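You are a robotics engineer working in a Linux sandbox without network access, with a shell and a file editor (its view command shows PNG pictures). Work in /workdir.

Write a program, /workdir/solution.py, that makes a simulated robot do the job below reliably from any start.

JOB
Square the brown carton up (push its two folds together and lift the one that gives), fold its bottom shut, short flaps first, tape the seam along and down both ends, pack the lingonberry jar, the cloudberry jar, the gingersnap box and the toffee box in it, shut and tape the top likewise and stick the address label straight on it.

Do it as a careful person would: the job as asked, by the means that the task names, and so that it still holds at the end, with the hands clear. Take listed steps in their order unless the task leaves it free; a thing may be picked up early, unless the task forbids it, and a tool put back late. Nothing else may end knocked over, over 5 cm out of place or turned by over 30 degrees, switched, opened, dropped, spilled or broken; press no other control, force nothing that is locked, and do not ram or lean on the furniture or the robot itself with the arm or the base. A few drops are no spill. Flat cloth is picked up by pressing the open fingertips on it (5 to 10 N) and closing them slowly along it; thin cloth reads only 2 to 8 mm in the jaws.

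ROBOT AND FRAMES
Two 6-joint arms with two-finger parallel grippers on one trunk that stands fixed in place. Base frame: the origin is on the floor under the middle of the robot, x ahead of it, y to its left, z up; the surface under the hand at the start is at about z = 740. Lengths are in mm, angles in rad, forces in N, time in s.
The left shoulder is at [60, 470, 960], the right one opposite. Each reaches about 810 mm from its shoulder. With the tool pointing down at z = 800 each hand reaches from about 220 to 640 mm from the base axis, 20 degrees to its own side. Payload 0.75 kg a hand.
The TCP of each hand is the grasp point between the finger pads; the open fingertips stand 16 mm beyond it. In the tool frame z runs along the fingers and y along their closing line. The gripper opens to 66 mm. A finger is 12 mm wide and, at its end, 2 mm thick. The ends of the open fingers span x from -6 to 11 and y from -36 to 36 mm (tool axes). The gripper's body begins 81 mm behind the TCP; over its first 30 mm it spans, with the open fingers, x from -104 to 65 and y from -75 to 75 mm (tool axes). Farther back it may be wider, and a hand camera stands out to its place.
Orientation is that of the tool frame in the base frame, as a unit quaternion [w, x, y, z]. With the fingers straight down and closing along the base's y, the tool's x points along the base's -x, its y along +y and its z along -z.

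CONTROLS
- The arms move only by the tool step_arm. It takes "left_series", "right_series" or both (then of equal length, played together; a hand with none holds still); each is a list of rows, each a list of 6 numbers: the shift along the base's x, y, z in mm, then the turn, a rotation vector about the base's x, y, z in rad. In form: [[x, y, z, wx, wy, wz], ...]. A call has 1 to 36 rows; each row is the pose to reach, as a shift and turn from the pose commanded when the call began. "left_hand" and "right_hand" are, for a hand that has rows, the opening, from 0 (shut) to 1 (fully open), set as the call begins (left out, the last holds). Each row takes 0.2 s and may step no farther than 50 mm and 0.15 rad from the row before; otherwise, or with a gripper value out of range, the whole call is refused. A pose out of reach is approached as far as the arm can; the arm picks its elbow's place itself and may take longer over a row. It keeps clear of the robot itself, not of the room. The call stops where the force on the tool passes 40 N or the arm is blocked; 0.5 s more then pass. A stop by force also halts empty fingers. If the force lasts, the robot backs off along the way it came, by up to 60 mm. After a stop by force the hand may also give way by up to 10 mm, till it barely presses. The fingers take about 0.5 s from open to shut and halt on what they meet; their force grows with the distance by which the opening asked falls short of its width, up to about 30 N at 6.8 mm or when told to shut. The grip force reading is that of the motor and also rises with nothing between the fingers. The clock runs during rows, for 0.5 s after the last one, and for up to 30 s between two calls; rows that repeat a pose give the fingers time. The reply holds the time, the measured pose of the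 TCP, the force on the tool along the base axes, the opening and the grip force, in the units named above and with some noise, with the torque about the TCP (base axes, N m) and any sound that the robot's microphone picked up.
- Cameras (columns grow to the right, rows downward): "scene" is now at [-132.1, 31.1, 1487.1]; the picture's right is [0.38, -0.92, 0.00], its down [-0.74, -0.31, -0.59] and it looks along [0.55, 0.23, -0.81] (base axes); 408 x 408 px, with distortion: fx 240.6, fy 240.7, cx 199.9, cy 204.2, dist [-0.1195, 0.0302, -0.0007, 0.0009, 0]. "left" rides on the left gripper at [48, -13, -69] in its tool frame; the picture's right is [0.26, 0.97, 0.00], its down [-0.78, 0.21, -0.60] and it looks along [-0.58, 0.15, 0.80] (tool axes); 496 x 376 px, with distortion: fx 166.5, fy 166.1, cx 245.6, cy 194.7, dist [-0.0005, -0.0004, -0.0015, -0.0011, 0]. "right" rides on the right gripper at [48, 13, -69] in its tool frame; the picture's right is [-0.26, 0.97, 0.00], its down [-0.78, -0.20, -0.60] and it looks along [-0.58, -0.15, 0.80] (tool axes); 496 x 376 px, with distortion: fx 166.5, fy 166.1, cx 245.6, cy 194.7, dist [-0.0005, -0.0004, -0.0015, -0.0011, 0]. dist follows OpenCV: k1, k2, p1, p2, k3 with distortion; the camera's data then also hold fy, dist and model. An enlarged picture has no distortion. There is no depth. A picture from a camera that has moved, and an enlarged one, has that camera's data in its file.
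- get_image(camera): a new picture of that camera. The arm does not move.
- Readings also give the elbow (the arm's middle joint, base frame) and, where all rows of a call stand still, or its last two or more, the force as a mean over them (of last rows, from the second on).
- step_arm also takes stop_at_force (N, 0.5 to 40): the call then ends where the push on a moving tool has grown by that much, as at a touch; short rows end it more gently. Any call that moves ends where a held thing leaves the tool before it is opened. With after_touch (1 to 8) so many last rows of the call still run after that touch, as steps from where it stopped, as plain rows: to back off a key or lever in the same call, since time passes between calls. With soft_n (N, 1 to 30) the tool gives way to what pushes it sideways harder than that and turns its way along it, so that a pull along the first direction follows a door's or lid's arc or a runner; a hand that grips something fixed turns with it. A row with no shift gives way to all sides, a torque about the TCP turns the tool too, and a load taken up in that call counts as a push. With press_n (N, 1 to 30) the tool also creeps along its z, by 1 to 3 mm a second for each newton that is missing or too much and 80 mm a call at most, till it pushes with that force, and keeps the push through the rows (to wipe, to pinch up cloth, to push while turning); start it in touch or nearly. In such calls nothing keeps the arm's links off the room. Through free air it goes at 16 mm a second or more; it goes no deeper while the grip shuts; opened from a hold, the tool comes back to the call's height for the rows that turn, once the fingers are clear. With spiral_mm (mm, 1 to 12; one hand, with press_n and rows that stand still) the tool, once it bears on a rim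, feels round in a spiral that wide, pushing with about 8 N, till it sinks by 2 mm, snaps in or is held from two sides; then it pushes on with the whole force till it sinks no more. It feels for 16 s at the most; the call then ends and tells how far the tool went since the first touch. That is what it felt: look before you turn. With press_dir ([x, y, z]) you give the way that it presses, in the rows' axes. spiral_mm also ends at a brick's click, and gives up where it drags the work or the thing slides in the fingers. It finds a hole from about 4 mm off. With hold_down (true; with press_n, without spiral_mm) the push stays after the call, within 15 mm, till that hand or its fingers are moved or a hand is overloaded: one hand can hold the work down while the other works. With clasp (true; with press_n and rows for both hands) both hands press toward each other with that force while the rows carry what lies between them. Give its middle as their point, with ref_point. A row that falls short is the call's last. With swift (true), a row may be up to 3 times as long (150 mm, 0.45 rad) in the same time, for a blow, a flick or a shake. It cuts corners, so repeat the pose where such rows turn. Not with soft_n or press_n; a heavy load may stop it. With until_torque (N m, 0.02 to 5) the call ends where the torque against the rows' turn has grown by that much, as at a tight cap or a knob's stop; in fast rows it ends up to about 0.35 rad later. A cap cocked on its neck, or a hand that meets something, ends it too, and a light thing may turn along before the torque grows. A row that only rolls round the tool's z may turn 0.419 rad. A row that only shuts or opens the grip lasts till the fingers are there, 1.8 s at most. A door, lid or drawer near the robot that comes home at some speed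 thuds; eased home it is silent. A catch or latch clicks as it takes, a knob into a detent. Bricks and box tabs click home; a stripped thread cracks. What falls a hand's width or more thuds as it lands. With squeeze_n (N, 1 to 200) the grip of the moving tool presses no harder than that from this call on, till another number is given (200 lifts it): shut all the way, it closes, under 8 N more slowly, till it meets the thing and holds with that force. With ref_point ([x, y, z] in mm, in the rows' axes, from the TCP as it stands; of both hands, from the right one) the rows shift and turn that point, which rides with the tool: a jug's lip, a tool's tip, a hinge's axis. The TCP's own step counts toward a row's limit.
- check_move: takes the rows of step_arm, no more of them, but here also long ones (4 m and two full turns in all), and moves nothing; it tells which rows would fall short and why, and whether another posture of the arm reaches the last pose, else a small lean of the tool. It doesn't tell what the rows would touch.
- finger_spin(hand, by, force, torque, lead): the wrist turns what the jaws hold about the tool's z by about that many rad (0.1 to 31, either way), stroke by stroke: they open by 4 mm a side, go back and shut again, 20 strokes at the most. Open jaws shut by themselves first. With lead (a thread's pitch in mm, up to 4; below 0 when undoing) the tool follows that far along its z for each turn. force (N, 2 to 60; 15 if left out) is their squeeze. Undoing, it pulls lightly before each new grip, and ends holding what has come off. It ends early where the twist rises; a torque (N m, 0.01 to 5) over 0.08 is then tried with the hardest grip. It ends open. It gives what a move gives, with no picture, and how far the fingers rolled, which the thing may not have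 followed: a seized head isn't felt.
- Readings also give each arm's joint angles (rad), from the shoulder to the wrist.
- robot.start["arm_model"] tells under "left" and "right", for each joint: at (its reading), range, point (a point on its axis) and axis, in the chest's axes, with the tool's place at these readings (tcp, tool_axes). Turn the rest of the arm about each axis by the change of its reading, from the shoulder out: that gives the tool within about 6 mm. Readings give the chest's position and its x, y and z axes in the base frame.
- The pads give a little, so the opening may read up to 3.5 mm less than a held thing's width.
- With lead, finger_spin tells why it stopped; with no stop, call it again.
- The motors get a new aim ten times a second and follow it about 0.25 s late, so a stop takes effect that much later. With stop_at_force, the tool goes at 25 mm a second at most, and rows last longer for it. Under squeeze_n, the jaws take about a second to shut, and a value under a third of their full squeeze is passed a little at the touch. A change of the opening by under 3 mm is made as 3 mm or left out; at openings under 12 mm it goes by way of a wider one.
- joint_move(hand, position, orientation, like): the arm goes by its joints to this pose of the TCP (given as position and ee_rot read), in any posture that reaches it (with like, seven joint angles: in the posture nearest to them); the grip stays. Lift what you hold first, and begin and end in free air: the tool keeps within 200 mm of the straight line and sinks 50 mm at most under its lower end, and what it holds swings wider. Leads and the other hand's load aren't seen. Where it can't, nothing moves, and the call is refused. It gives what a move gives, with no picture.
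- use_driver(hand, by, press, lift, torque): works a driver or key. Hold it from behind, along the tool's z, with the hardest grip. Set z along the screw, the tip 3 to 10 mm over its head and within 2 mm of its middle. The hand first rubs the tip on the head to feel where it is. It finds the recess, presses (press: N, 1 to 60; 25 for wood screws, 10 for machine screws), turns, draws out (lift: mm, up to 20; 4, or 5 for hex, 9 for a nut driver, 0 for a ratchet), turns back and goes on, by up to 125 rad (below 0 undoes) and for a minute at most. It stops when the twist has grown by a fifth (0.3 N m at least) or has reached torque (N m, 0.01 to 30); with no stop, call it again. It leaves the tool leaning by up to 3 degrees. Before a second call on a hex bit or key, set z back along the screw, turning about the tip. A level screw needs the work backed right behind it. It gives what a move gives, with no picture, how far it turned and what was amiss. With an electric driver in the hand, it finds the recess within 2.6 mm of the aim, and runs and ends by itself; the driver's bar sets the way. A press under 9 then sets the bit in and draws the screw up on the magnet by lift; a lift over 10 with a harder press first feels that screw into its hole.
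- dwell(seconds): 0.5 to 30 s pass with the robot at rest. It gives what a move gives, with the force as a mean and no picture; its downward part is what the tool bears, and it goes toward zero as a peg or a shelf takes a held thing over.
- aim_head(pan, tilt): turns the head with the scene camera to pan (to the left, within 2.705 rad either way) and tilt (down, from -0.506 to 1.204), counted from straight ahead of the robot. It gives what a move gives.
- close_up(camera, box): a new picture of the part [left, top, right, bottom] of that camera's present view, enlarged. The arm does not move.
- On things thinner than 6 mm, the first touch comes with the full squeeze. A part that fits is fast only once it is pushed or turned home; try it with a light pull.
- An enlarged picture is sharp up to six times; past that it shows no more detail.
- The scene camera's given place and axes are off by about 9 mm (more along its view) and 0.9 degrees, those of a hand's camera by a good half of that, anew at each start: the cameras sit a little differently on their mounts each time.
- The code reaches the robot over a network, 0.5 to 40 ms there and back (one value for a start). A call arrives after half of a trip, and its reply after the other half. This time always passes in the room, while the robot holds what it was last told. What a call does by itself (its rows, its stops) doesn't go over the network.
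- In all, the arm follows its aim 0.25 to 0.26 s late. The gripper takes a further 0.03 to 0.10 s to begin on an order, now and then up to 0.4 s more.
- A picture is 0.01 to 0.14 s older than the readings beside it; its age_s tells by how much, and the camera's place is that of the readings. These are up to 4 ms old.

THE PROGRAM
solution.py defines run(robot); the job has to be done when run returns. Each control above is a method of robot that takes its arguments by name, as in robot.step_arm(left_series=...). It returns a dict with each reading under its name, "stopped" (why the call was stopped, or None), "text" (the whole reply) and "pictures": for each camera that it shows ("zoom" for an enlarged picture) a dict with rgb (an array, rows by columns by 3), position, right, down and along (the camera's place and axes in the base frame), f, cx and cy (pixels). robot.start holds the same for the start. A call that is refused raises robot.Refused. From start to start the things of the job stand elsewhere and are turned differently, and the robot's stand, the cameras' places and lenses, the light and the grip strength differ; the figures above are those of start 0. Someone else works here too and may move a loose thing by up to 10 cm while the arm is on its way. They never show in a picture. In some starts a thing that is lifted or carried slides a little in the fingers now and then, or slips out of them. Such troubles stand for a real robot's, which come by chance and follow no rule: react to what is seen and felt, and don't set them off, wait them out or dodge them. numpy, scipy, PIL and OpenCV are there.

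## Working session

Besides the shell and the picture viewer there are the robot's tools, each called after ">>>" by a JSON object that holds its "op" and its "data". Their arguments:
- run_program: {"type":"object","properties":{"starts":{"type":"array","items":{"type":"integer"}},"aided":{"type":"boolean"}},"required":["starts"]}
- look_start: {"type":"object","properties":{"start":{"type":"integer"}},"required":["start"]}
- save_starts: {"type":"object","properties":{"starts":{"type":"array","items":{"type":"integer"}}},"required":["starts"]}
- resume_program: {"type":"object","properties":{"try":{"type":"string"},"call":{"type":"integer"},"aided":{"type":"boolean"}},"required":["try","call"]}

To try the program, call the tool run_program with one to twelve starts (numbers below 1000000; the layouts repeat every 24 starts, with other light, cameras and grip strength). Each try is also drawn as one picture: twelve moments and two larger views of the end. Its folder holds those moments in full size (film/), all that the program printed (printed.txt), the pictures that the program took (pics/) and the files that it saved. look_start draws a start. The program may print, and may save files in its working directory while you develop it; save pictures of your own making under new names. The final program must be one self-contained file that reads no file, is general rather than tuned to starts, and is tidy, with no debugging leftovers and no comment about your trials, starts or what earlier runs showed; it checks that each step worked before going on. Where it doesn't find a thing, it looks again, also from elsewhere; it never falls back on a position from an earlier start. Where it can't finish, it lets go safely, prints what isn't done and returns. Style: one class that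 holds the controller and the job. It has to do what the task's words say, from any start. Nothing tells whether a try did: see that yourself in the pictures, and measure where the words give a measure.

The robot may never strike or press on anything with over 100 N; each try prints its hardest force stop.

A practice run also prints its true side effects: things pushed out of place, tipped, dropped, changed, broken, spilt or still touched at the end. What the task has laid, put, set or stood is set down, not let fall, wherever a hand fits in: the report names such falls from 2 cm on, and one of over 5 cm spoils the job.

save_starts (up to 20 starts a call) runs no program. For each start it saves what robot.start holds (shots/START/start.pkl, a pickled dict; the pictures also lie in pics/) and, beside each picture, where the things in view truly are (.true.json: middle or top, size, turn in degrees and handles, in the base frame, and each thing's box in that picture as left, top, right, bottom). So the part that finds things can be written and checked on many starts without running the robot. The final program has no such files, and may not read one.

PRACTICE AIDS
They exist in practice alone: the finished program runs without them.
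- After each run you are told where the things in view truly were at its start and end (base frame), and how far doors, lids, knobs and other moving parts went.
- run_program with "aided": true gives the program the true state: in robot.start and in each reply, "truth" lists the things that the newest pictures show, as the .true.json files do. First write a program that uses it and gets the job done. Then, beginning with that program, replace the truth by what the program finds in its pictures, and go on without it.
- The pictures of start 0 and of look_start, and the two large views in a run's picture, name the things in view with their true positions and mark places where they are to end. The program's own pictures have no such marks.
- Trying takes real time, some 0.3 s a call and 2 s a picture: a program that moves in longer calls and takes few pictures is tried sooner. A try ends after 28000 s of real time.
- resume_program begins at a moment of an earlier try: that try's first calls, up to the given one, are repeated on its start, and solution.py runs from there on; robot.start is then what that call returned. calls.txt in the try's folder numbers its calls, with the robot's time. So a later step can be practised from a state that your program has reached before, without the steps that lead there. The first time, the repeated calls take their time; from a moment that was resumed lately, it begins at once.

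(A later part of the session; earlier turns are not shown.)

```bash
cd /workdir/dev; ls -la; wc -l c*.py dev.py; cat c0_geom.py c1_motion.py
```

```text
total 13644
drwxr-xr-x 3 agent agent    4096 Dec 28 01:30 .
drwxr-xr-x 8 agent agent    4096 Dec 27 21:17 ..
-rw-r--r-- 1 agent agent  189666 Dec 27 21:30 007_start20.pkl
-rw-r--r-- 1 agent agent  160902 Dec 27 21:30 007_start8.pkl
-rw-r--r-- 1 agent agent    2709 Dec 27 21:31 a.txt
-rw-r--r-- 1 agent agent    2719 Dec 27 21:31 b.txt
-rw-r--r-- 1 agent agent   10073 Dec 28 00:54 c0_geom.py
-rw-r--r-- 1 agent agent    8787 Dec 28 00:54 c1_motion.py
-rw-r--r-- 1 agent agent    7480 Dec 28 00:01 c2_cal.py
-rw-r--r-- 1 agent agent   11602 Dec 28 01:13 c3_plan.py
-rw-r--r-- 1 agent agent   24275 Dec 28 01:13 c4_shape.py
-rw-r--r-- 1 agent agent   14941 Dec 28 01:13 c5_job.py
-rw-r--r-- 1 agent agent    3372 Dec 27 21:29 cal.py
-rw-r--r-- 1 agent agent 2515692 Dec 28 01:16 cal8.pkl
-rw-r--r-- 1 agent agent   11828 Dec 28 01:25 dev.py
-rw-r--r-- 1 agent agent  504921 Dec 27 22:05 drag16.pkl
-rw-r--r-- 1 agent agent 2515663 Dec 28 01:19 drag55.pkl
-rw-r--r-- 1 agent agent    1338 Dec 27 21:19 e1.py
-rw-r--r-- 1 agent agent    1643 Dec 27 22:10 e10.py
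-rw-r--r-- 1 agent agent    1769 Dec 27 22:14 e11.py
-rw-r--r-- 1 agent agent     747 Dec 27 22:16 e12.py
-rw-r--r-- 1 agent agent    1274 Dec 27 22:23 e13.py
-rw-r--r-- 1 agent agent    1478 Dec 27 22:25 e14.py
-rw-r--r-- 1 agent agent    1322 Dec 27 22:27 e15.py
-rw-r--r-- 1 agent agent    1482 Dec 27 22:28 e16.py
-rw-r--r-- 1 agent agent    1084 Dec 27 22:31 e17.py
-rw-r--r-- 1 agent agent    1207 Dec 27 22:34 e18.py
-rw-r--r-- 1 agent agent    2596 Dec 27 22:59 e19.py
-rw-r--r-- 1 agent agent    1376 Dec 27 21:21 e2.py
-rw-r--r-- 1 agent agent    1190 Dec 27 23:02 e20.py
-rw-r--r-- 1 agent agent    1278 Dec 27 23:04 e21.py
-rw-r--r-- 1 agent agent    1555 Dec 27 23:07 e22.py
-rw-r--r-- 1 agent agent    2399 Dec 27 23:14 e23.py
-rw-r--r-- 1 agent agent    1242 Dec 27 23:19 e24.py
-rw-r--r-- 1 agent agent     770 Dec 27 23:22 e25.py
-rw-r--r-- 1 agent agent    1934 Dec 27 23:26 e26.py
-rw-r--r-- 1 agent agent    1285 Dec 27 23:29 e27.py
-rw-r--r-- 1 agent agent    1830 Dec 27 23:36 e28.py
-rw-r--r-- 1 agent agent     978 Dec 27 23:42 e29.py
-rw-r--r-- 1 agent agent    1108 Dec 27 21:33 e3.py
-rw-r--r-- 1 agent agent    1596 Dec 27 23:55 e30.py
-rw-r--r-- 1 agent agent    1949 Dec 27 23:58 e31.py
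-rw-r--r-- 1 agent agent     386 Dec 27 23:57 e32.py
-rw-r--r-- 1 agent agent     652 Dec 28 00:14 e33.py
-rw-r--r-- 1 agent agent    2859 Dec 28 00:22 e34.py
-rw-r--r-- 1 agent agent    1128 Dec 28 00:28 e35.py
-rw-r--r-- 1 agent agent     423 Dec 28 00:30 e36.py
-rw-r--r-- 1 agent agent     551 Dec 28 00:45 e37.py
-rw-r--r-- 1 agent agent     899 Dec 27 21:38 e4.py
-rw-r--r-- 1 agent agent    1713 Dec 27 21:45 e5.py
-rw-r--r-- 1 agent agent    1663 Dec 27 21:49 e7.py
-rw-r--r-- 1 agent agent     968 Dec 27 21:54 e8.py
-rw-r--r-- 1 agent agent    2085 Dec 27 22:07 e9.py
-rw-r--r-- 1 agent agent     582 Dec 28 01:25 f1.py
-rw-r--r-- 1 agent agent    1415 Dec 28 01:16 f2.py
-rw-r--r-- 1 agent agent    1868 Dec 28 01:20 f3.py
-rw-r--r-- 1 agent agent    1491 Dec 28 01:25 f4.py
-rw-r--r-- 1 agent agent    2993 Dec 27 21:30 fit.py
-rw-r--r-- 1 agent agent  512487 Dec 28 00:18 folded49.pkl
-rw-r--r-- 1 agent agent     768 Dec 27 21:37 fr.py
-rwxr-xr-x 1 agent agent     171 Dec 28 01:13 go.sh
-rw-r--r-- 1 agent agent  505374 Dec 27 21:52 grip13.pkl
-rw-r--r-- 1 agent agent  505932 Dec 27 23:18 hold36.pkl
-rw-r--r-- 1 agent agent  506106 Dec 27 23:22 hover37.pkl
-rw-r--r-- 1 agent agent    1731 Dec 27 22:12 lay.py
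-rwxr-xr-x 1 agent agent     210 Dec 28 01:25 lg.sh
-rw-r--r-- 1 agent agent    5872 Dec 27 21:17 lib.py
-rw-r--r-- 1 agent agent  518595 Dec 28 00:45 mid52.pkl
-rwxr-xr-x 1 agent agent     973 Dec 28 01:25 mk.py
-rwxr-xr-x 1 agent agent     100 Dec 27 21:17 mk.sh
-rwxr-xr-x 1 agent agent    2771 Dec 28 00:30 mock.py
-rw-r--r-- 1 agent agent    1265 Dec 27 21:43 mont.py
drwxr-xr-x 2 agent agent    4096 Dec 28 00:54 old
-rw-r--r-- 1 agent agent     475 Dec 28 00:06 p1.py
-rw-r--r-- 1 agent agent     652 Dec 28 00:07 p2.py
-rw-r--r-- 1 agent agent    1255 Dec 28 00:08 p3.py
-rw-r--r-- 1 agent agent    1123 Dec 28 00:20 p4.py
-rw-r--r-- 1 agent agent     780 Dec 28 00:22 p5.py
-rw-r--r-- 1 agent agent    1987 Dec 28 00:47 p6.py
-rw-r--r-- 1 agent agent     805 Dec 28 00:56 p7.py
-rw-r--r-- 1 agent agent     708 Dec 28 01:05 p8.py
-rw-r--r-- 1 agent agent    1037 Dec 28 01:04 p9.py
-rw-r--r-- 1 agent agent     884 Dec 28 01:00 plot.py
-rw-r--r-- 1 agent agent  506854 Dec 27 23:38 pre41.pkl
-rw-r--r-- 1 agent agent  514906 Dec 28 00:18 ready49.pkl
-rw-r--r-- 1 agent agent  505906 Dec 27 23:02 sf32.pkl
-rw-r--r-- 1 agent agent  505940 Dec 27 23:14 sf35.pkl
-rwxr-xr-x 1 agent agent     133 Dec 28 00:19 sn.sh
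-rw-r--r-- 1 agent agent  505806 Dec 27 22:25 sq24.pkl
-rw-r--r-- 1 agent agent    1121 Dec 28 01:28 st.py
-rw-r--r-- 1 agent agent    1051 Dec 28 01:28 st2.py
-rw-r--r-- 1 agent agent    2302 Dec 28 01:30 st3.py
-rw-r--r-- 1 agent agent  505825 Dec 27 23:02 st32.pkl
-rw-r--r-- 1 agent agent     741 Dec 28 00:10 sv.py
-rw-r--r-- 1 agent agent     867 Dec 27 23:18 t1.py
-rw-r--r-- 1 agent agent     756 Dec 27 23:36 t2.py
-rw-r--r-- 1 agent agent     662 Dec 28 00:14 t3.py
-rw-r--r-- 1 agent agent     635 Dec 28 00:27 t4.py
-rw-r--r-- 1 agent agent  505302 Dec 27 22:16 t80.pkl
-rw-r--r-- 1 agent agent  506145 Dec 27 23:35 taped40.pkl
-rw-r--r-- 1 agent agent     832 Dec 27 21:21 tools.py
-rw-r--r-- 1 agent agent  506106 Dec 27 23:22 top37.pkl
-rw-r--r-- 1 agent agent  505965 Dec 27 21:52 vert13.pkl
-rw-r--r-- 1 agent agent    3479 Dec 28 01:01 wt.py
-rw-r--r-- 1 agent agent    2940 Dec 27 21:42 xv.py
  270 c0_geom.py
  184 c1_motion.py
  129 c2_cal.py
  195 c3_plan.py
  409 c4_shape.py
  314 c5_job.py
   60 cal.py
  152 dev.py
 1713 total
import itertools
import math
import re

import cv2
import numpy as np
from scipy.optimize import least_squares
from scipy.spatial.transform import Rotation

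HANDS = ('left', 'right')
SIDE = {'left': -1, 'right': 1}
OTHER = {'left': 'right', 'right': 'left'}
TABLE = 740.0
ITEMS = ('gingersnap box', 'toffee box', 'lingonberry jar', 'cloudberry jar')
UP = np.array([0.0, 0.0, 1.0])
DOWN = np.diag([-1.0, 1.0, -1.0])
FLANGE = np.array([[0.0, 0.0, 1.0], [0.0, 1.0, 0.0], [-1.0, 0.0, 0.0]])
JOINT_RANGE = np.array([[-3.054, 3.054], [-1.815, 1.221], [0.035, 3.106],
                        [-3.054, 3.054], [-1.832, 2.199], [-3.054, 3.054]])
TIP = 16.0                                  # fingertips beyond the TCP


class Failed(Exception):
    """A step of the job can't be done."""


def vec(*values):
    return np.array(values, float)


def unit(v):
    return np.asarray(v, float) / np.linalg.norm(v)


def turn(rotvec):
    return cv2.Rodrigues(np.asarray(rotvec, float))[0]


def turn_of(matrix):
    return Rotation.from_matrix(matrix).as_rotvec()


def about(axis, degrees):
    """Rotation matrices about a coordinate axis, for one angle or many."""
    angle = np.radians(degrees)
    i, j = (axis + 1) % 3, (axis + 2) % 3
    m = np.zeros(np.shape(angle) + (3, 3))
    m[..., axis, axis] = 1
    m[..., i, i] = m[..., j, j] = np.cos(angle)
    m[..., j, i] = np.sin(angle)
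    m[..., i, j] = -m[..., j, i]
    return m


def rx(degrees):
    return about(0, degrees)


def ry(degrees):
    return about(1, degrees)


def rz(degrees):
    return about(2, degrees)


def cos(degrees):
    return math.cos(math.radians(degrees))


def sin(degrees):
    return math.sin(math.radians(degrees))


def bearing(v):
    return math.degrees(math.atan2(v[1], v[0]))


def wrap(degrees, period=360.0):
    return (degrees + period / 2) % period - period / 2


def tool(heading, dip=90.0, roll=0.0):
    """Tool axes for fingers that point along a heading, `dip` degrees below level.
    At roll 0 the jaws close sideways and the hand's camera is underneath."""
    return rz(heading) @ ry(dip - 90) @ DOWN @ rz(roll)


def reaching(point, axes, spot):
    """The tool pose that puts its `spot` (tool axes) at a point."""
    return point - axes @ np.asarray(spot, float), axes


def raised(pose, by):
    return pose[0] + by * UP, pose[1]


def backed(pose, by):
    return pose[0] - by * pose[1][:, 2], pose[1]


def within(frame, pose):
    """A pose that is given in a frame (origin, axes), in the base frame."""
    return frame[0] + frame[1] @ pose[0], frame[1] @ pose[1]


def relative(frame, pose):
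    return frame[1].T @ (pose[0] - frame[0]), frame[1].T @ pose[1]


def carrier(thing, grasp):
    """The tool pose that brings a held thing, which lies at `grasp` in the tool's frame, to a pose."""
    axes = thing[1] @ grasp[1].T
    return thing[0] - axes @ grasp[0], axes


def between(a, b, part):
    return a[0] + part * (b[0] - a[0]), turn(part * turn_of(b[1] @ a[1].T)) @ a[1]


def shoulder_of(hand):
    return vec(60, -470 * SIDE[hand], 960)


def arm_frames(hand, q):
    """Elbow, wrist, the axes of upper arm, forearm and rolled forearm, and the tool's axes."""
    a, side = np.degrees(q), SIDE[hand]
    upper = rz(side * a[..., 0]) @ ry(a[..., 1])
    fore = upper @ ry(a[..., 2] - 90)
    rolled = fore @ rx(side * a[..., 3])
    elbow = shoulder_of(hand) + upper @ vec(60, 0, 300)
    return elbow, elbow + 300 * fore[..., 0], upper, fore, rolled, rolled @ ry(a[..., 4]) @ rx(side * a[..., 5]) @ FLANGE


def forward(hand, q):
    _, wrist, _, _, _, axes = arm_frames(hand, q)
    return wrist + 200 * axes[..., 2], axes


def inverse(hand, position, axes, bend):
    """Joint angles for tool poses, with the wrist bent to the side `bend`, and how far (in mm) they are from a limit."""
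    w = position - 200 * axes[..., 2] - shoulder_of(hand)
    upper, crank, length = math.hypot(60, 300), math.atan2(60, 300), np.linalg.norm(w, axis=-1)
    span = np.clip(length, 50, upper + 299.9)
    yaw = np.arctan2(w[..., 1], w[..., 0])
    q2 = (np.arctan2(np.hypot(w[..., 0], w[..., 1]), w[..., 2]) - crank
          - np.arccos((upper**2 + span**2 - 9e4) / (2 * upper * span)))
    q3 = math.pi + crank - np.arccos((upper**2 + 9e4 - span**2) / (600 * upper))
    m = np.swapaxes(rz(np.degrees(yaw)) @ ry(np.degrees(q2 + q3) - 90), -1, -2) @ axes @ FLANGE.T
    q = np.stack([SIDE[hand] * yaw, q2, q3, SIDE[hand] * np.arctan2(bend * m[..., 1, 0], -bend * m[..., 2, 0]),
                  bend * np.arccos(np.clip(m[..., 0, 0], -1, 1)),
                  SIDE[hand] * np.arctan2(bend * m[..., 0, 1], bend * m[..., 0, 2])], axis=-1)
    free = np.minimum(q - JOINT_RANGE[:, 0], JOINT_RANGE[:, 1] - q).min(axis=-1)
    return q, np.minimum(upper + 286 - length, 150 * np.minimum(free - 0.06, np.abs(q[..., 4]) - 0.1))


def subdivide(paths, stride, swing):
    """Poses along straight lines through each hand's poses, the hands in step: positions and axes."""
    length = max(len(p) for p in paths.values())
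    lines = {}
    for hand, path in paths.items():
        path = list(path) + [path[-1]] * (length + (length == 1) - len(path))
        p, r = np.array([x[0] for x in path]), np.array([x[1] for x in path])
        lines[hand] = p, r, np.diff(p, axis=0), turn_of(r[1:] @ np.swapaxes(r[:-1], 1, 2))
    counts = np.max([np.maximum(np.linalg.norm(d, axis=1) / stride, np.linalg.norm(w, axis=1) / swing)
                     for _, _, d, w in lines.values()], axis=0)
    counts = np.maximum(1, np.ceil(counts - 1e-6)).astype(int)
    leg = np.r_[0, np.repeat(np.arange(len(counts)), counts)]
    part = np.concatenate([[0]] + [np.arange(1, n + 1) / n for n in counts])[:, None]
    return {h: (p[leg] + d[leg] * part, Rotation.from_rotvec(w[leg] * part).as_matrix() @ r[leg])
            for h, (p, r, d, w) in lines.items()}


def joint_axes(hand, q):
    """A point on each joint's axis, and the axes' directions."""
    elbow, wrist, upper, fore, rolled, axes = arm_frames(hand, q)
    side, shoulder = SIDE[hand], shoulder_of(hand)
    return (np.array([shoulder, shoulder, elbow, wrist, wrist, wrist]),
            np.array([side * UP, upper[:, 1], upper[:, 1], side * fore[:, 0], rolled[:, 1], side * axes[:, 2]]))


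def joint_torques(pivots, directions, point, force):
    """The torque (N m) of a force at a point about each joint."""
    return (np.cross(point - pivots, force) * directions).sum(axis=1) / 1000


def arm_weight(hand, q):
    pivots, directions = joint_axes(hand, q)
    shoulder, elbow, wrist = pivots[1:4]
    masses = ((0.8, shoulder + 0.7 * (elbow - shoulder), 1), (0.75, elbow + 0.6 * (wrist - elbow), 2),
              (0.72, wrist + forward(hand, q)[1] @ vec(-8, 0, 90), 5))
    return sum(joint_torques(pivots, directions, at, -9.81 * mass * UP) * (np.arange(6) <= link) for mass, at, link in masses)


def block(low, high):
    """A box as its middle, axes and half sizes."""
    low, high = vec(*low), vec(*high)
    return (low + high) / 2, np.eye(3), np.abs(high - low) / 2


def placed(frame, boxes):
    return [(*within(frame, b), b[2]) for b in boxes]


def skin(boxes, step):
    """Points on the faces of boxes."""
    points = []
    for middle, axes, half in boxes:
        grid = np.stack(np.meshgrid(*[np.linspace(-1, 1, 2 + int(2 * h / step)) for h in half]), -1).reshape(-1, 3)
        points.append(middle + (grid[np.abs(grid).max(axis=1) > 0.999] * half) @ axes.T)
    return np.concatenate(points)


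def gaps(points, boxes, far=60.0):
    """For each set of points its least distance from the boxes, below zero inside them."""
    least = np.full(len(points), far)
    low, high = points.min(axis=1), points.max(axis=1)
    for middle, axes, half in boxes:
        extent = np.abs(axes) @ half + far
        near = ((low < middle + extent) & (high > middle - extent)).all(axis=1)
        if near.any():
            d = np.abs((points[near] - middle) @ axes) - half
            outside = np.maximum(d, 0)
            distance = np.sqrt(np.einsum('ijk,ijk->ij', outside, outside))
            distance += np.minimum(np.maximum(np.maximum(d[..., 0], d[..., 1]), d[..., 2]), 0)
            least[near] = np.minimum(least[near], distance.min(axis=1))
    return least


def project(view, points):
    p = np.atleast_2d(points) - view['position']
    depth = np.maximum(p @ view['along'], 1e-3)
    x, y = p @ view['right'] / depth, p @ view['down'] / depth
    if 'dist' in view:
        k1, k2, p1, p2, k3 = view['dist']
        r2 = np.minimum(x * x + y * y, 4.0)
        gain = 1 + r2 * (k1 + r2 * (k2 + r2 * k3))
        x, y = (x * gain + 2 * p1 * x * y + p2 * (r2 + 2 * x * x),
                y * gain + p1 * (r2 + 2 * y * y) + 2 * p2 * x * y)
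    return np.column_stack([view['f'] * x + view['cx'], view.get('fy', view['f']) * y + view['cy']])


def rays(view, pixels):
    pixels = np.atleast_2d(np.asarray(pixels, float))
    n = (pixels - (view['cx'], view['cy'])) / (view['f'], view.get('fy', view['f']))
    if 'dist' in view:
        n = cv2.undistortPoints(n[:, None, :], np.eye(3), np.asarray(view['dist'], float))[:, 0, :]
    d = n[:, :1] * view['right'] + n[:, 1:] * view['down'] + view['along']
    return d / np.linalg.norm(d, axis=1, keepdims=True)


def on_level(view, pixels, z):
    d = rays(view, pixels)
    return view['position'] + d * ((z - view['position'][2]) / d[:, 2])[:, None]


def displaced(view, position, rotation):
    """The same picture, taken from `position` by the camera turned by `rotation`."""
    return {**view, 'position': position, **{k: rotation @ view[k] for k in ('right', 'down', 'along')}}


def resample(view, origin, across, along, size):
    """The picture as it falls on a plane: pixel (u, v) shows origin + u * across + v * along."""
    u, v = np.meshgrid(np.arange(size[0]), np.arange(size[1]))
    points = origin + u.reshape(-1, 1) * across + v.reshape(-1, 1) * along
    pixels = np.clip(project(view, points), -50, 5000).astype(np.float32).reshape(size[1], size[0], 2)
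    return cv2.remap(view['rgb'], pixels, None, cv2.INTER_LINEAR)



class Motion:
    SAG = vec(0, -3.3, -1.1, 0, 0, 0) / 1000              # rad for each N m of the arm's weight
    RUB = vec(2.2, 7.0, 7.5, 3.0, 3.0, 2.6) / 1000        # rad that a joint trails its command
    GIVE = vec(4, 4, 6, 37, 37, 60) / 1000                # rad for each N m of a load
    RUB_LOADED = vec(0, 1.5, 0, 0, 0, 0) / 1000           # and more for each N m

    def init_motion(self, robot):
        self.robot = robot
        self.reading = robot.start
        self.joint_error = {h: np.zeros(6) for h in HANDS}
        self.mount_error = {c: np.zeros(6) for c in HANDS + ('scene',)}
        self.aim, self.sent, self.slack, self.trim = {}, {}, {}, {}
        self.grasp = None
        self.opening = {h: 66.0 for h in HANDS}
        self.held = {h: [] for h in HANDS}
        self.world = {}
        for hand in HANDS:
            self.restart(hand)
            self.resync(hand)

    # ------------------------------------------------------------------ arms

    def call(self, name, **arguments):
        reply = getattr(self.robot, name)(**arguments)
        if 'left_position' in reply:
            self.reading = reply
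        return reply

    def heard(self):
        return ' '.join(line for line in self.reading['text'].splitlines() if line.startswith('heard'))

    def read_joints(self, hand):
        return np.delete(np.array(self.reading[hand + '_joint angles'], float), 2)

    def joints(self, hand):
        return self.read_joints(hand) + self.joint_error[hand]

    def pose(self, hand):
        return forward(hand, self.joints(hand))

    def aimed(self, hand):
        return forward(hand, self.aim[hand])

    def width(self, hand):
        return self.reading[hand + '_gripper_width']

    def restart(self, hand):
        """Take the arm's present pose as the commanded one."""
        self.aim[hand] = self.joints(hand)
        self.sent[hand] = self.read_joints(hand)
        self.slack[hand] = np.zeros(6)
        self.trim[hand] = np.zeros(6)

    def resync(self, hand):
        """In free air: reckon the commanded pose anew from the reading."""
        self.aim[hand] = self.joints(hand)
        self.trim[hand] = np.zeros(6)
        self.sent[hand] = self.order(hand, self.aim[hand])

    def order(self, hand, q):
        """The joint command that brings the soft, rubbing joints to the true angles q."""
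        self.slack[hand] = np.clip(self.slack[hand] + (q - self.aim[hand]) / 0.002, -1, 1)
        self.trim[hand] = self.trim[hand] * np.exp(-np.abs(q - self.aim[hand]) / 0.08)
        self.aim[hand] = q
        weight = arm_weight(hand, q)
        rubbing = self.slack[hand] * (self.RUB + self.RUB_LOADED * np.abs(weight))
        load = 0.0
        if hand == 'right' and self.grasp is not None:
            load = joint_torques(*joint_axes(hand, q), within(forward(hand, q), self.grasp)[0], -3.0 * UP)
        return q - self.joint_error[hand] + self.SAG * weight - self.GIVE * load + rubbing + self.trim[hand]

    def send(self, orders, grips=None, **options):
        """Play lists of joint commands; says whether the arms went through without a stop."""
        hands = list(orders)
        self.opening.update(grips or {})
        last = {h: self.sent[h] for h in hands}
        rows = []
        for step in zip(*orders.values()):
            step = dict(zip(hands, step))
            parts = max(self.row_count(h, last[h], step[h]) for h in hands)
            rows += [{h: last[h] + (step[h] - last[h]) * (k + 1) / parts for h in hands} for k in range(parts)]
            last = step
        while rows:
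            series = {h: [] for h in hands}
            begin = {h: forward(h, self.sent[h]) for h in hands}
            count = 0
            for row in rows[:36]:
                poses = {h: forward(h, row[h]) for h in hands}
                turns = {h: turn_of(poses[h][1] @ begin[h][1].T) for h in hands}
                if max(np.linalg.norm(t) for t in turns.values()) > 2.8:
                    break
                for h in hands:
                    series[h].append([float(v) for v in (*(poses[h][0] - begin[h][0]), *turns[h])])
                count += 1
            arguments = {h + '_series': series[h] for h in hands}
            arguments.update({h + '_hand': float(np.clip(w / 66.0, 0, 1)) for h, w in (grips or {}).items()})
            if self.call('step_arm', **arguments, **options)['stopped']:
                for h in hands:
                    self.restart(h)
                return False
            self.sent.update(rows[count - 1])
            rows = rows[count:]
            short = [h for h in hands if re.search(rf'{h} hand out of reach.*row {count}\b', self.reading['text'])]
            for h in short:
                self.resync(h)
            if short:
                return False
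        return True

    @staticmethod
    def row_count(hand, q0, q1):
        p, r = forward(hand, np.linspace(q0, q1, 7))
        turns = turn_of(r[1:] @ np.swapaxes(r[:-1], 1, 2))
        return max(1, math.ceil(6 * max(np.linalg.norm(np.diff(p, axis=0), axis=1).max() / 46,
                                        np.linalg.norm(turns, axis=1).max() / 0.138)))

    def play(self, tracks, grips=None, rest=0, **options):
        """Play lists of true joint angles, one list a hand; the shorter list waits at its end."""
        length = max(len(t) for t in tracks.values()) + rest
        orders = {h: [self.order(h, t[min(i, len(t) - 1)]) for i in range(length)] for h, t in tracks.items()}
        return self.send(orders, grips, **options)

    def trace(self, paths, stride=20.0, swing=0.09):
        """Joint tracks along straight lines through poses (position, axes), the hands in step."""
        tracks = {}
        for hand, poses in subdivide({h: [self.aimed(h), *p] for h, p in paths.items()}, stride, swing).items():
            track, room = inverse(hand, *poses, np.sign(self.aim[hand][4]))
            if room[1:].min() < min(-11, room[0] - 1) or np.abs(np.diff(track, axis=0)).max() > 1.2:
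                raise Failed(f'the {hand} hand cannot reach {np.round(paths[hand][-1][0])}')
            tracks[hand] = list(track[1:])
        return tracks

    def follow(self, paths, stride=20.0, swing=0.09, grips=None, **options):
        return self.play(self.trace(paths, stride, swing), grips, **options)

    def move(self, hand, position, axes=None, grip=None, **options):
        axes = self.aimed(hand)[1] if axes is None else axes
        return self.follow({hand: [(position, axes)]}, grips=None if grip is None else {hand: grip}, **options)

    def shift(self, hand, by, **options):
        return self.move(hand, self.aimed(hand)[0] + by, **options)

    def grip(self, grips, rows=3, **options):
        return self.send({h: [self.sent[h]] * rows for h in grips}, grips, **options)

    def lag(self, hand):
        """How far the TCP is behind its aim."""
        return self.aimed(hand)[0] - self.pose(hand)[0]

    def settle(self, *hands, within=1.0):
        """In free air: take out what is left between aim and reading."""
        for _ in range(3):
            off = [h for h in hands if np.linalg.norm(self.lag(h)) > within
                   or np.abs(self.aim[h] - self.joints(h)).max() > 0.012 * within]
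            if not off:
                return
            orders = {}
            for h in off:
                miss = self.aim[h] - self.joints(h)
                moving = np.abs(miss) > 0.0012
                self.trim[h] = self.trim[h] + np.where(moving, miss, 0)
                self.slack[h] = np.where(moving, np.sign(miss), self.slack[h])
                orders[h] = [self.order(h, self.aim[h])] * 2
            self.send(orders)

    # --------------------------------------------------------------- cameras

    def corrected(self, camera, picture, q=None, joint_error=None, mount=None):
        """A picture with its camera's true place."""
        mount = self.mount_error[camera] if mount is None else mount
        if camera == 'scene':
            axes = np.column_stack([picture['right'], picture['down'], picture['along']])
            return displaced(picture, picture['position'] + axes @ mount[:3], axes @ turn(mount[3:]) @ axes.T)
        q = self.read_joints(camera) if q is None else q
        joint_error = self.joint_error[camera] if joint_error is None else joint_error
        (p0, r0), (p1, r1) = forward(camera, q), forward(camera, q + joint_error)
        return displaced(picture, p1 + r1 @ (r0.T @ (picture['position'] - p0) + mount[:3]), r1 @ turn(mount[3:]) @ r0.T)

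    def picture(self, camera):
        return self.call('get_image', camera=camera)['pictures'][camera]

    def enlarged(self, camera, box):
        return self.call('close_up', camera=camera, box=[int(round(v)) for v in box])['pictures']['zoom']
```

```bash
cd /workdir/dev; cat c2_cal.py c3_plan.py
```

```text
class Calib:
    MAP_ORIGIN, MAP_STEP, MAP_SIZE = vec(900, 720, TABLE), 1.5, (1040, 480)

    # ----------------------------------------------------------- calibration

    def table_map(self, view):
        return resample(view, self.MAP_ORIGIN, vec(0, -self.MAP_STEP, 0), vec(-self.MAP_STEP, 0, 0), self.MAP_SIZE)

    def map_points(self, pixels):
        return self.MAP_ORIGIN - self.MAP_STEP * np.column_stack([pixels[:, 1], pixels[:, 0], 0 * pixels[:, 0]])

    @staticmethod
    def grain(image):
        """The wood's pattern without the shading, and where there is wood."""
        f = image.astype(np.float32) + 4
        wood = (f[..., 0] > 1.08 * f[..., 1]) & (f[..., 1] > 1.05 * f[..., 2]) & (f[..., 0] > 35)
        wood = cv2.erode(wood.astype(np.uint8), np.ones((5, 5), np.uint8)).astype(np.float32)
        level = np.log(f[..., 1] + f[..., 2]) * wood
        fine, coarse = (cv2.GaussianBlur(level, (0, 0), s) / (cv2.GaussianBlur(wood, (0, 0), s) + 1e-4) for s in (1, 6))
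        return np.clip(fine - coarse, -0.1, 0.1) * wood, wood

    def match_grain(self, reference, view, search):
        """Pixels of a hand's picture, and the points of the table's map that they show."""
        pattern, wood = self.grain(self.table_map(view))
        half, pairs = 14, []
        edge = half + search
        for v in range(edge, self.MAP_SIZE[1] - edge, 12):
            for u in range(edge, self.MAP_SIZE[0] - edge, 12):
                patch = np.s_[v - half:v + half + 1, u - half:u + half + 1]
                away = self.MAP_ORIGIN - self.MAP_STEP * vec(v, u, 0) - view['position']
                if math.hypot(away[0], away[1]) > -1.8 * away[2] or wood[patch].mean() < 0.95:
                    continue
                score = cv2.matchTemplate(reference[v - edge:v + edge + 1, u - edge:u + edge + 1], pattern[patch],
                                          cv2.TM_CCOEFF_NORMED)
                _, best, _, (i, j) = cv2.minMaxLoc(score)
                if best < 0.55 or not (0 < i < 2 * search and 0 < j < 2 * search):
                    continue
                bend_u, bend_v = 2 * best - score[j, i - 1] - score[j, i + 1], 2 * best - score[j - 1, i] - score[j + 1, i]
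                if min(bend_u, bend_v) > 0.01:
                    pairs.append((u, v, u + i - search + (score[j, i + 1] - score[j, i - 1]) / (2 * bend_u),
                                  v + j - search + (score[j + 1, i] - score[j - 1, i]) / (2 * bend_v)))
        return np.array(pairs, float).reshape(-1, 4)

    def register(self, reference, view, search):
        """Tie a hand's picture to the table's map: pixels and map points, or None."""
        x = np.zeros(6)
        for reach in (search, 8, 4):
            current = displaced(view, view['position'] + x[:3], turn(x[3:]))
            pairs = self.match_grain(reference, current, reach)
            if len(pairs) < 12:
                return None
            pixels, points = project(current, self.map_points(pairs[:, :2])), self.map_points(pairs[:, 2:])
            good = np.ones(len(pairs), bool)
            if reach == search:
                good = cv2.estimateAffine2D(pairs[:, :2].copy(), pairs[:, 2:].copy(), ransacReprojThreshold=3)[1][:, 0] > 0

            def misses(x, keep):
                return project(displaced(view, view['position'] + x[:3], turn(x[3:])), points[keep]) - pixels[keep]

            x = least_squares(lambda x: np.r_[misses(x, good).ravel(), x[:3] / 30, x[3:] / 0.1], x, loss='cauchy',
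                              f_scale=0.6, x_scale=[1, 1, 1, 0.004, 0.004, 0.004]).x
        good = np.linalg.norm(misses(x, slice(None)), axis=1) < 1.0
        if good.sum() < max(14, 0.5 * len(good)):
            return None
        keep = np.flatnonzero(good)[np.linspace(0, good.sum() - 1, min(30, good.sum())).astype(int)]
        return pixels[keep], points[keep]

    def adjust(self, overview, ties):
        """Fit the joints' and the cameras' errors to all the ties between the hands' pictures and the overview."""
        spread = np.r_[6, 6, 14, [0.011] * 3, *[np.r_[0.02, 0.015, 0.015, [0.04] * 3, 4, 4, 6, [0.007] * 3]] * 2]

        def misses(x):
            scene = self.corrected('scene', overview, mount=x[:6])
            out = [x / spread]
            for hand, picture, q, pixels, scene_pixels in ties:
                own = x[6:18] if hand == 'left' else x[18:]
                view = self.corrected(hand, picture, q, own[:6], own[6:])
                out.append((project(view, on_level(scene, scene_pixels, TABLE)) - pixels).ravel() / 3)
            return np.concatenate(out)

        first = np.r_[self.mount_error['scene'], *[np.r_[self.joint_error[h], self.mount_error[h]] for h in HANDS]]
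        fit = least_squares(misses, first, loss='soft_l1', f_scale=0.5, x_scale=spread)
        self.mount_error['scene'] = fit.x[:6]
        for hand, own in zip(HANDS, (fit.x[6:18], fit.x[18:])):
            self.aim[hand] = self.aim[hand] + own[:6] - self.joint_error[hand]
            self.joint_error[hand], self.mount_error[hand] = own[:6], own[6:]
        return 3 * np.median(np.abs(fit.fun[len(spread):]))

    def calibrate(self):
        """The hands' cameras and the head's camera look at the same wood from several postures."""
        self.park(*HANDS)
        self.call('aim_head', pan=0.0, tilt=0.85)
        overview = self.picture('scene')
        self.tiles = []
        mosaic = np.zeros(self.MAP_SIZE[::-1] + (3,), np.uint8)
        for y in (380, -30, -440):
            u, v = project(overview, vec(470, y, TABLE))[0]
            u = np.clip(u, 63, overview['rgb'].shape[1] - 63)
            self.tiles.append(self.enlarged('scene', (u - 62, v - 62, u + 62, v + 62)))
            part = self.table_map(self.tiles[-1])
            seen = cv2.erode(part.max(axis=2), np.ones((5, 5), np.uint8)) > 0
            mosaic[seen] = part[seen]
        reference, _ = self.grain(mosaic)
        ties = []
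        postures = ((420, 440, 960, 0, 85, 0), (430, 330, 940, 50, 60, 10), (400, 400, 930, 30, 70, 95),
                    (330, 190, 940, 85, 65, 60), (400, 170, 930, 65, 50, -20), (470, 300, 920, 20, 55, -85),
                    (500, 450, 900, -20, 65, -60), (380, 330, 910, 80, 95, 0), (420, 260, 930, 95, 35, 100))
        for x, y, z, heading, dip, roll in postures:
            self.travel({h: self.posture(h, (vec(x, -s * y, z), tool(s * heading, dip, -s * roll))) for h, s in SIDE.items()})
            for hand in HANDS:
                picture = self.picture(hand)
                known = any(t[0] == hand for t in ties)
                guess = self.corrected(hand, picture)
                drift = self.corrected('scene', overview)
                centre = np.r_[guess['position'][:2], TABLE]
                offset = on_level(overview, project(drift, centre), TABLE)[0] - centre
                guess['position'] = guess['position'] + offset
                found = self.register(reference, guess, 20 if known else 40)
                print(hand, None if found is None else len(found[0]))
                if found is not None:
                    ties.append((hand, picture, self.read_joints(hand), found[0], project(overview, found[1])))
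            if ties:
                miss = self.adjust(overview, ties)
        self.ties, self.overview = ties, overview
        print('miss', miss)
        if min(sum(t[0] == h for t in ties) for h in HANDS) < 4 or miss > 2.0:
            raise Failed('the hands could not be calibrated on the table')


class Planner:
    BODY = [block((-300, -640, 0), (178, 640, 838))] + [block((-90, y - 110, 800), (135, y + 110, 1000)) for y in (-470, 470)]
    PALM = [block((-38, -76, -101), (19, 76, -76)), block((-115, -22, -141), (-38, 22, -95)),
            block((19, -30, -92), (65, 30, -72)), block((-32, -38, -137), (24, 38, -101)),
            block((-28, -30, -225), (28, 30, -137))]
    PALM_SKIN = skin(PALM, 26)
    FOREARM = skin([block((-30, -32, -28), (290, 32, 28))], 45)

    # -------------------------------------------------------------- planning

    @staticmethod
    def finger_points(opening):
        """Points on the fingers, and which of them belong to the tips."""
        points = []
        for z in (16, 4, -8, -21, -34, -48, -62, -76):
            low, high = np.interp(z, (-57, 16), (-27, -6)), np.interp(z, (-57, 16), (27, 11))
            for y in (opening / 2, min(76, opening / 2 + 3 + 0.466 * (16 - z))):
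                points += [(x, s * y, z) for x in (low, high) for s in (1, -1)]
        points = np.array(points)
        return points, points[:, 2] > -25

    def arm_boxes(self, hand, q, opening=None, held=None):
        elbow, _, upper, fore, _, _ = arm_frames(hand, q)
        half = (self.opening[hand] if opening is None else opening) / 2
        fingers = [block((-13, -half - 14, -10), (16, half + 14, 16)), block((-27, -half - 38, -76), (27, half + 38, -10))]
        return (placed(forward(hand, q), self.PALM + fingers + (self.held[hand] if held is None else held))
                + placed((elbow, fore), [block((-35, -35, -32), (300, 35, 32))])
                + placed((shoulder_of(hand), upper), [block((-35, -50, 0), (80, 50, 330))]))

    def obstacles(self, *without):
        return self.BODY + [b for name, boxes in self.world.items() if name not in without for b in boxes]

    def clearance(self, hand, track, avoid, touch=None, opening=None, held=None):
        """The arm's least distance from the boxes and the table at each posture.
        With `touch`, the fingertips and what they hold may meet those boxes and the table."""
        elbow, wrist, upper, fore, _, axes = arm_frames(hand, np.asarray(track))
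        ahead = np.cross(upper[..., 1], UP)
        fingers, tips = self.finger_points(self.opening[hand] if opening is None else opening)
        held = self.held[hand] if held is None else held
        ends = np.concatenate([fingers[tips]] + ([skin(held, 24)] if held else []))
        turned = np.swapaxes(axes, 1, 2)
        origin = (wrist + 200 * axes[..., 2])[:, None]
        body = origin + np.concatenate([fingers[~tips], self.PALM_SKIN]) @ turned
        ends = origin + ends @ turned
        forearm = elbow[:, None] + self.FOREARM @ np.swapaxes(fore, 1, 2)
        strict = avoid + list(touch or ())
        least = np.min([gaps(body, strict), gaps(forearm, strict), body[..., 2].min(axis=1) - TABLE,
                        gaps(ends, avoid), np.einsum('ij,ij->i', wrist - shoulder_of(hand), ahead) - 70], axis=0)
        if hand == 'right' and self.grasp is not None:      # the gun would swivel in a steep hand
            least = np.minimum(least, 300 * (0.66 - np.abs(axes[:, 2, 2])))
        return least if touch is not None else np.minimum(least, ends[..., 2].min(axis=1) - TABLE)

    def rate(self, paths, avoid, touch=None, openings=None, held=None, beat=-np.inf, bends=None):
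        """How well the hands can follow their poses: the least room (mm) to limits and obstacles, and the tracks."""
        openings, held, score, tracks = openings or {}, held or {}, 40.0, {}
        options = {}
        for hand, poses in subdivide(paths, 30, 0.17).items():
            options[hand] = []
            for bend in (bends[hand],) if bends else (1, -1):
                track, room = inverse(hand, *poses, bend)
                room = room.min() - 60 * max(0.0, np.abs(np.diff(track, axis=0)).max() - 0.5) - 4 * (bend < 0)
                options[hand].append((room, bend, track))
            score = min(score, max(options[hand])[0])
        for hand, found in options.items():
            if score <= beat:
                return score, None
            tracks[hand] = max(found)[2]
            score = min(score, self.clearance(hand, tracks[hand], avoid, touch, openings.get(hand), held.get(hand)).min())
        if len(tracks) == 2 and score > beat:
            for k in np.unique(np.linspace(0, len(tracks['left']) - 1, 6).astype(int)):
                right = self.arm_boxes('right', tracks['right'][k], openings.get('right'), held.get('right'))
                score = min(score, 12 + self.clearance('left', tracks['left'][k:k + 1], [], right, openings.get('left'), []).min())
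        return score, tracks

    def choose(self, variants, avoid, touch=None, enough=20.0, beat=-np.inf, **options):
        """The best of (key, paths) pairs, or the first with enough room: its room, key, paths and tracks.
        Hands that don't depend on each other come with their own (key, path) pairs; a tuple holds groups of variants."""
        best = (beat, None, None, None)
        if isinstance(variants, tuple):
            for group in variants:
                if best[0] < enough:
                    best = max(best, self.choose(group, avoid, touch, enough, best[0], **options), key=lambda b: b[0])
            return best
        if isinstance(variants, dict):
            found = {}
            for hand, own in variants.items():
                found[hand] = self.choose(((key, {hand: path}) for key, path in own), avoid, touch, enough, beat, **options)
                if found[hand][2] is None:
                    return best
            variants = [({h: f[1] for h, f in found.items()}, {h: f[2][h] for h, f in found.items()})]
        for key, paths in variants:
            score, tracks = self.rate(paths, avoid, touch, beat=best[0] + 0.5, **options)
            if score > best[0] + 0.5:
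                best = (score, key, paths, tracks)
                if score >= enough:
                    break
        return best

    def free_way(self, hand, goal, avoid, opening):
        """Postures from the arm's present one to `goal` between which it is clear of everything."""
        for margin, tries in ((28, 0), (16, 0), (20, 150), (8, 400)):
            way = self.search_way(hand, goal, avoid, opening, margin, tries)
            if way is not None:
                return way
        raise Failed(f'the {hand} arm finds no free way')

    def search_way(self, hand, goal, avoid, opening, margin, tries):
        start = self.aim[hand]
        ends = np.minimum(self.clearance(hand, [start, goal], avoid, opening=opening) - 1.5, margin)
        tips = forward(hand, np.array([start, goal]))[0]

        def clear(a, b):
            way = np.linspace(a, b, 2 + int(np.abs((b - a) * (1.3, 1.3, 1, 0.5, 0.6, 0.4)).sum() / 0.04))
            away = np.linalg.norm(forward(hand, way)[0][:, None] - tips, axis=2)
            need = np.minimum((ends + np.maximum(away - 15, 0) * margin / 200).min(axis=1), margin)
            for part in (slice(None, None, 5), slice(None)):
                if (self.clearance(hand, way[part], avoid, opening=opening) < need[part]).any():
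                    return False
            return True

        def exits(q):
            """Postures just above or behind one."""
            pose, found = forward(hand, q), [q]
            for up, back in ((50, 0), (0, 60), (60, 60), (130, 0), (130, 90), (220, 40)):
                near, room = inverse(hand, *raised(backed(pose, back), up), np.sign(q[4]))
                if room > 0 and np.abs(near - q).max() < 1.2:
                    found.append(near)
            found += [q + vec(0, -lift, 0, 0, 0, 0) for lift in (0.2, 0.45, 0.8) if q[1] - lift > -1.2]
            return [e for e in found if e is q or clear(q, e)]

        def length(way):
            return np.abs(np.diff(way, axis=0) * (1.3, 1.3, 1, 0.5, 0.6, 0.5)).max(axis=1).sum() + 0.03 * len(way)

        if clear(start, goal):
            return [goal]
        first, last = exits(start), exits(goal)
        for way in sorted(([start, a, b, goal] for a in first for b in last), key=length):
            if clear(way[1], way[2]):
                return way[1:]
        random = np.random.default_rng(1)
        for attempt in range(tries):
            a, b = first[random.integers(len(first))], last[random.integers(len(last))]
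            middle = (a + b) / 2 + vec(0, -0.35, 0, 0, 0, 0) + random.normal(size=6) * (0.15 + attempt / 500)
            middle = np.clip(middle, JOINT_RANGE[:, 0] + 0.2, JOINT_RANGE[:, 1] - 0.2)
            if self.clearance(hand, [middle], avoid, opening=opening)[0] > margin and clear(a, middle) and clear(middle, b):
                return [a, middle, b, goal]
        return None

    def sweep(self, hand, way, pace):
        """A track through postures, easing in and out."""
        way = np.array([self.aim[hand], *way])
        fine = np.concatenate([way[:1]] + [np.linspace(a, b, 25)[1:] for a, b in zip(way, way[1:])])
        p, r = forward(hand, fine)
        steps = np.max([np.linalg.norm(np.diff(p, axis=0), axis=1) / 42, np.abs(np.diff(fine, axis=0)).max(axis=1) / 0.14,
                        np.linalg.norm(turn_of(r[1:] @ np.swapaxes(r[:-1], 1, 2)), axis=1) / 0.125], axis=0)
        rows = np.r_[0, np.cumsum(steps + 1e-6)] / pace
        marks = np.r_[np.linspace(0, rows[-1], math.ceil(rows[-1]) + 1)[1:-1], rows[-1] - min(0.3, rows[-1] / 3), rows[-1]]
        return list(np.column_stack([np.interp(marks, rows, fine[:, j]) for j in range(6)]))

    def travel(self, goals, grips=None, pace=1.0, without=()):
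        """Go to joint angles through free air, both arms at once where they keep clear of each other."""
        grips = grips or {}
        avoid = self.obstacles(*without)
        widths = {**self.opening, **grips}
        if len(goals) == 2:
            tracks = {h: self.sweep(h, self.free_way(h, q, avoid, widths[h]), pace) for h, q in goals.items()}
            pairs = [[t[min(k, len(t) - 1)] for t in (tracks['left'], tracks['right'])]
                     for k in range(max(len(t) for t in tracks.values()))]
            apart = [self.clearance('left', [a], self.arm_boxes('right', b), opening=66)[0] for a, b in pairs]
            if min(apart) < min(25, apart[0] - 2, apart[-1] - 2):
                for hand in sorted(goals, key=lambda h: SIDE[h] * forward(h, goals[h])[0][1]):
                    self.travel({hand: goals[hand]}, {hand: grips[hand]} if hand in grips else None, pace, without)
                return
        else:
            tracks = {h: self.sweep(h, self.free_way(h, q, avoid + self.arm_boxes(OTHER[h], self.aim[OTHER[h]]), widths[h]), pace)
                      for h, q in goals.items()}
        if not self.play(tracks, grips):
            raise Failed('an arm met something on its way')
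        for hand, q in goals.items():
            if np.abs(self.joints(hand) - q).max() > 0.15:
                self.resync(hand)
                raise Failed(f'the {hand} arm did not get where it was sent')

    def posture(self, hand, pose):
        (q, room), (flipped, other) = inverse(hand, *pose, 1), inverse(hand, *pose, -1)
        if max(room, other) < 0:
            raise Failed(f'the {hand} hand cannot reach {np.round(pose[0])}')
        return q if room > 0 else flipped

    def park(self, *hands, pace=1.0):
        goals = {h: self.posture(h, (vec(300, -520 * SIDE[h], 1090), DOWN)) for h in hands}
        goals = {h: q for h, q in goals.items() if np.abs(q - self.aim[h]).max() > 0.05}
        if goals:
            self.travel(goals, pace=pace)
```

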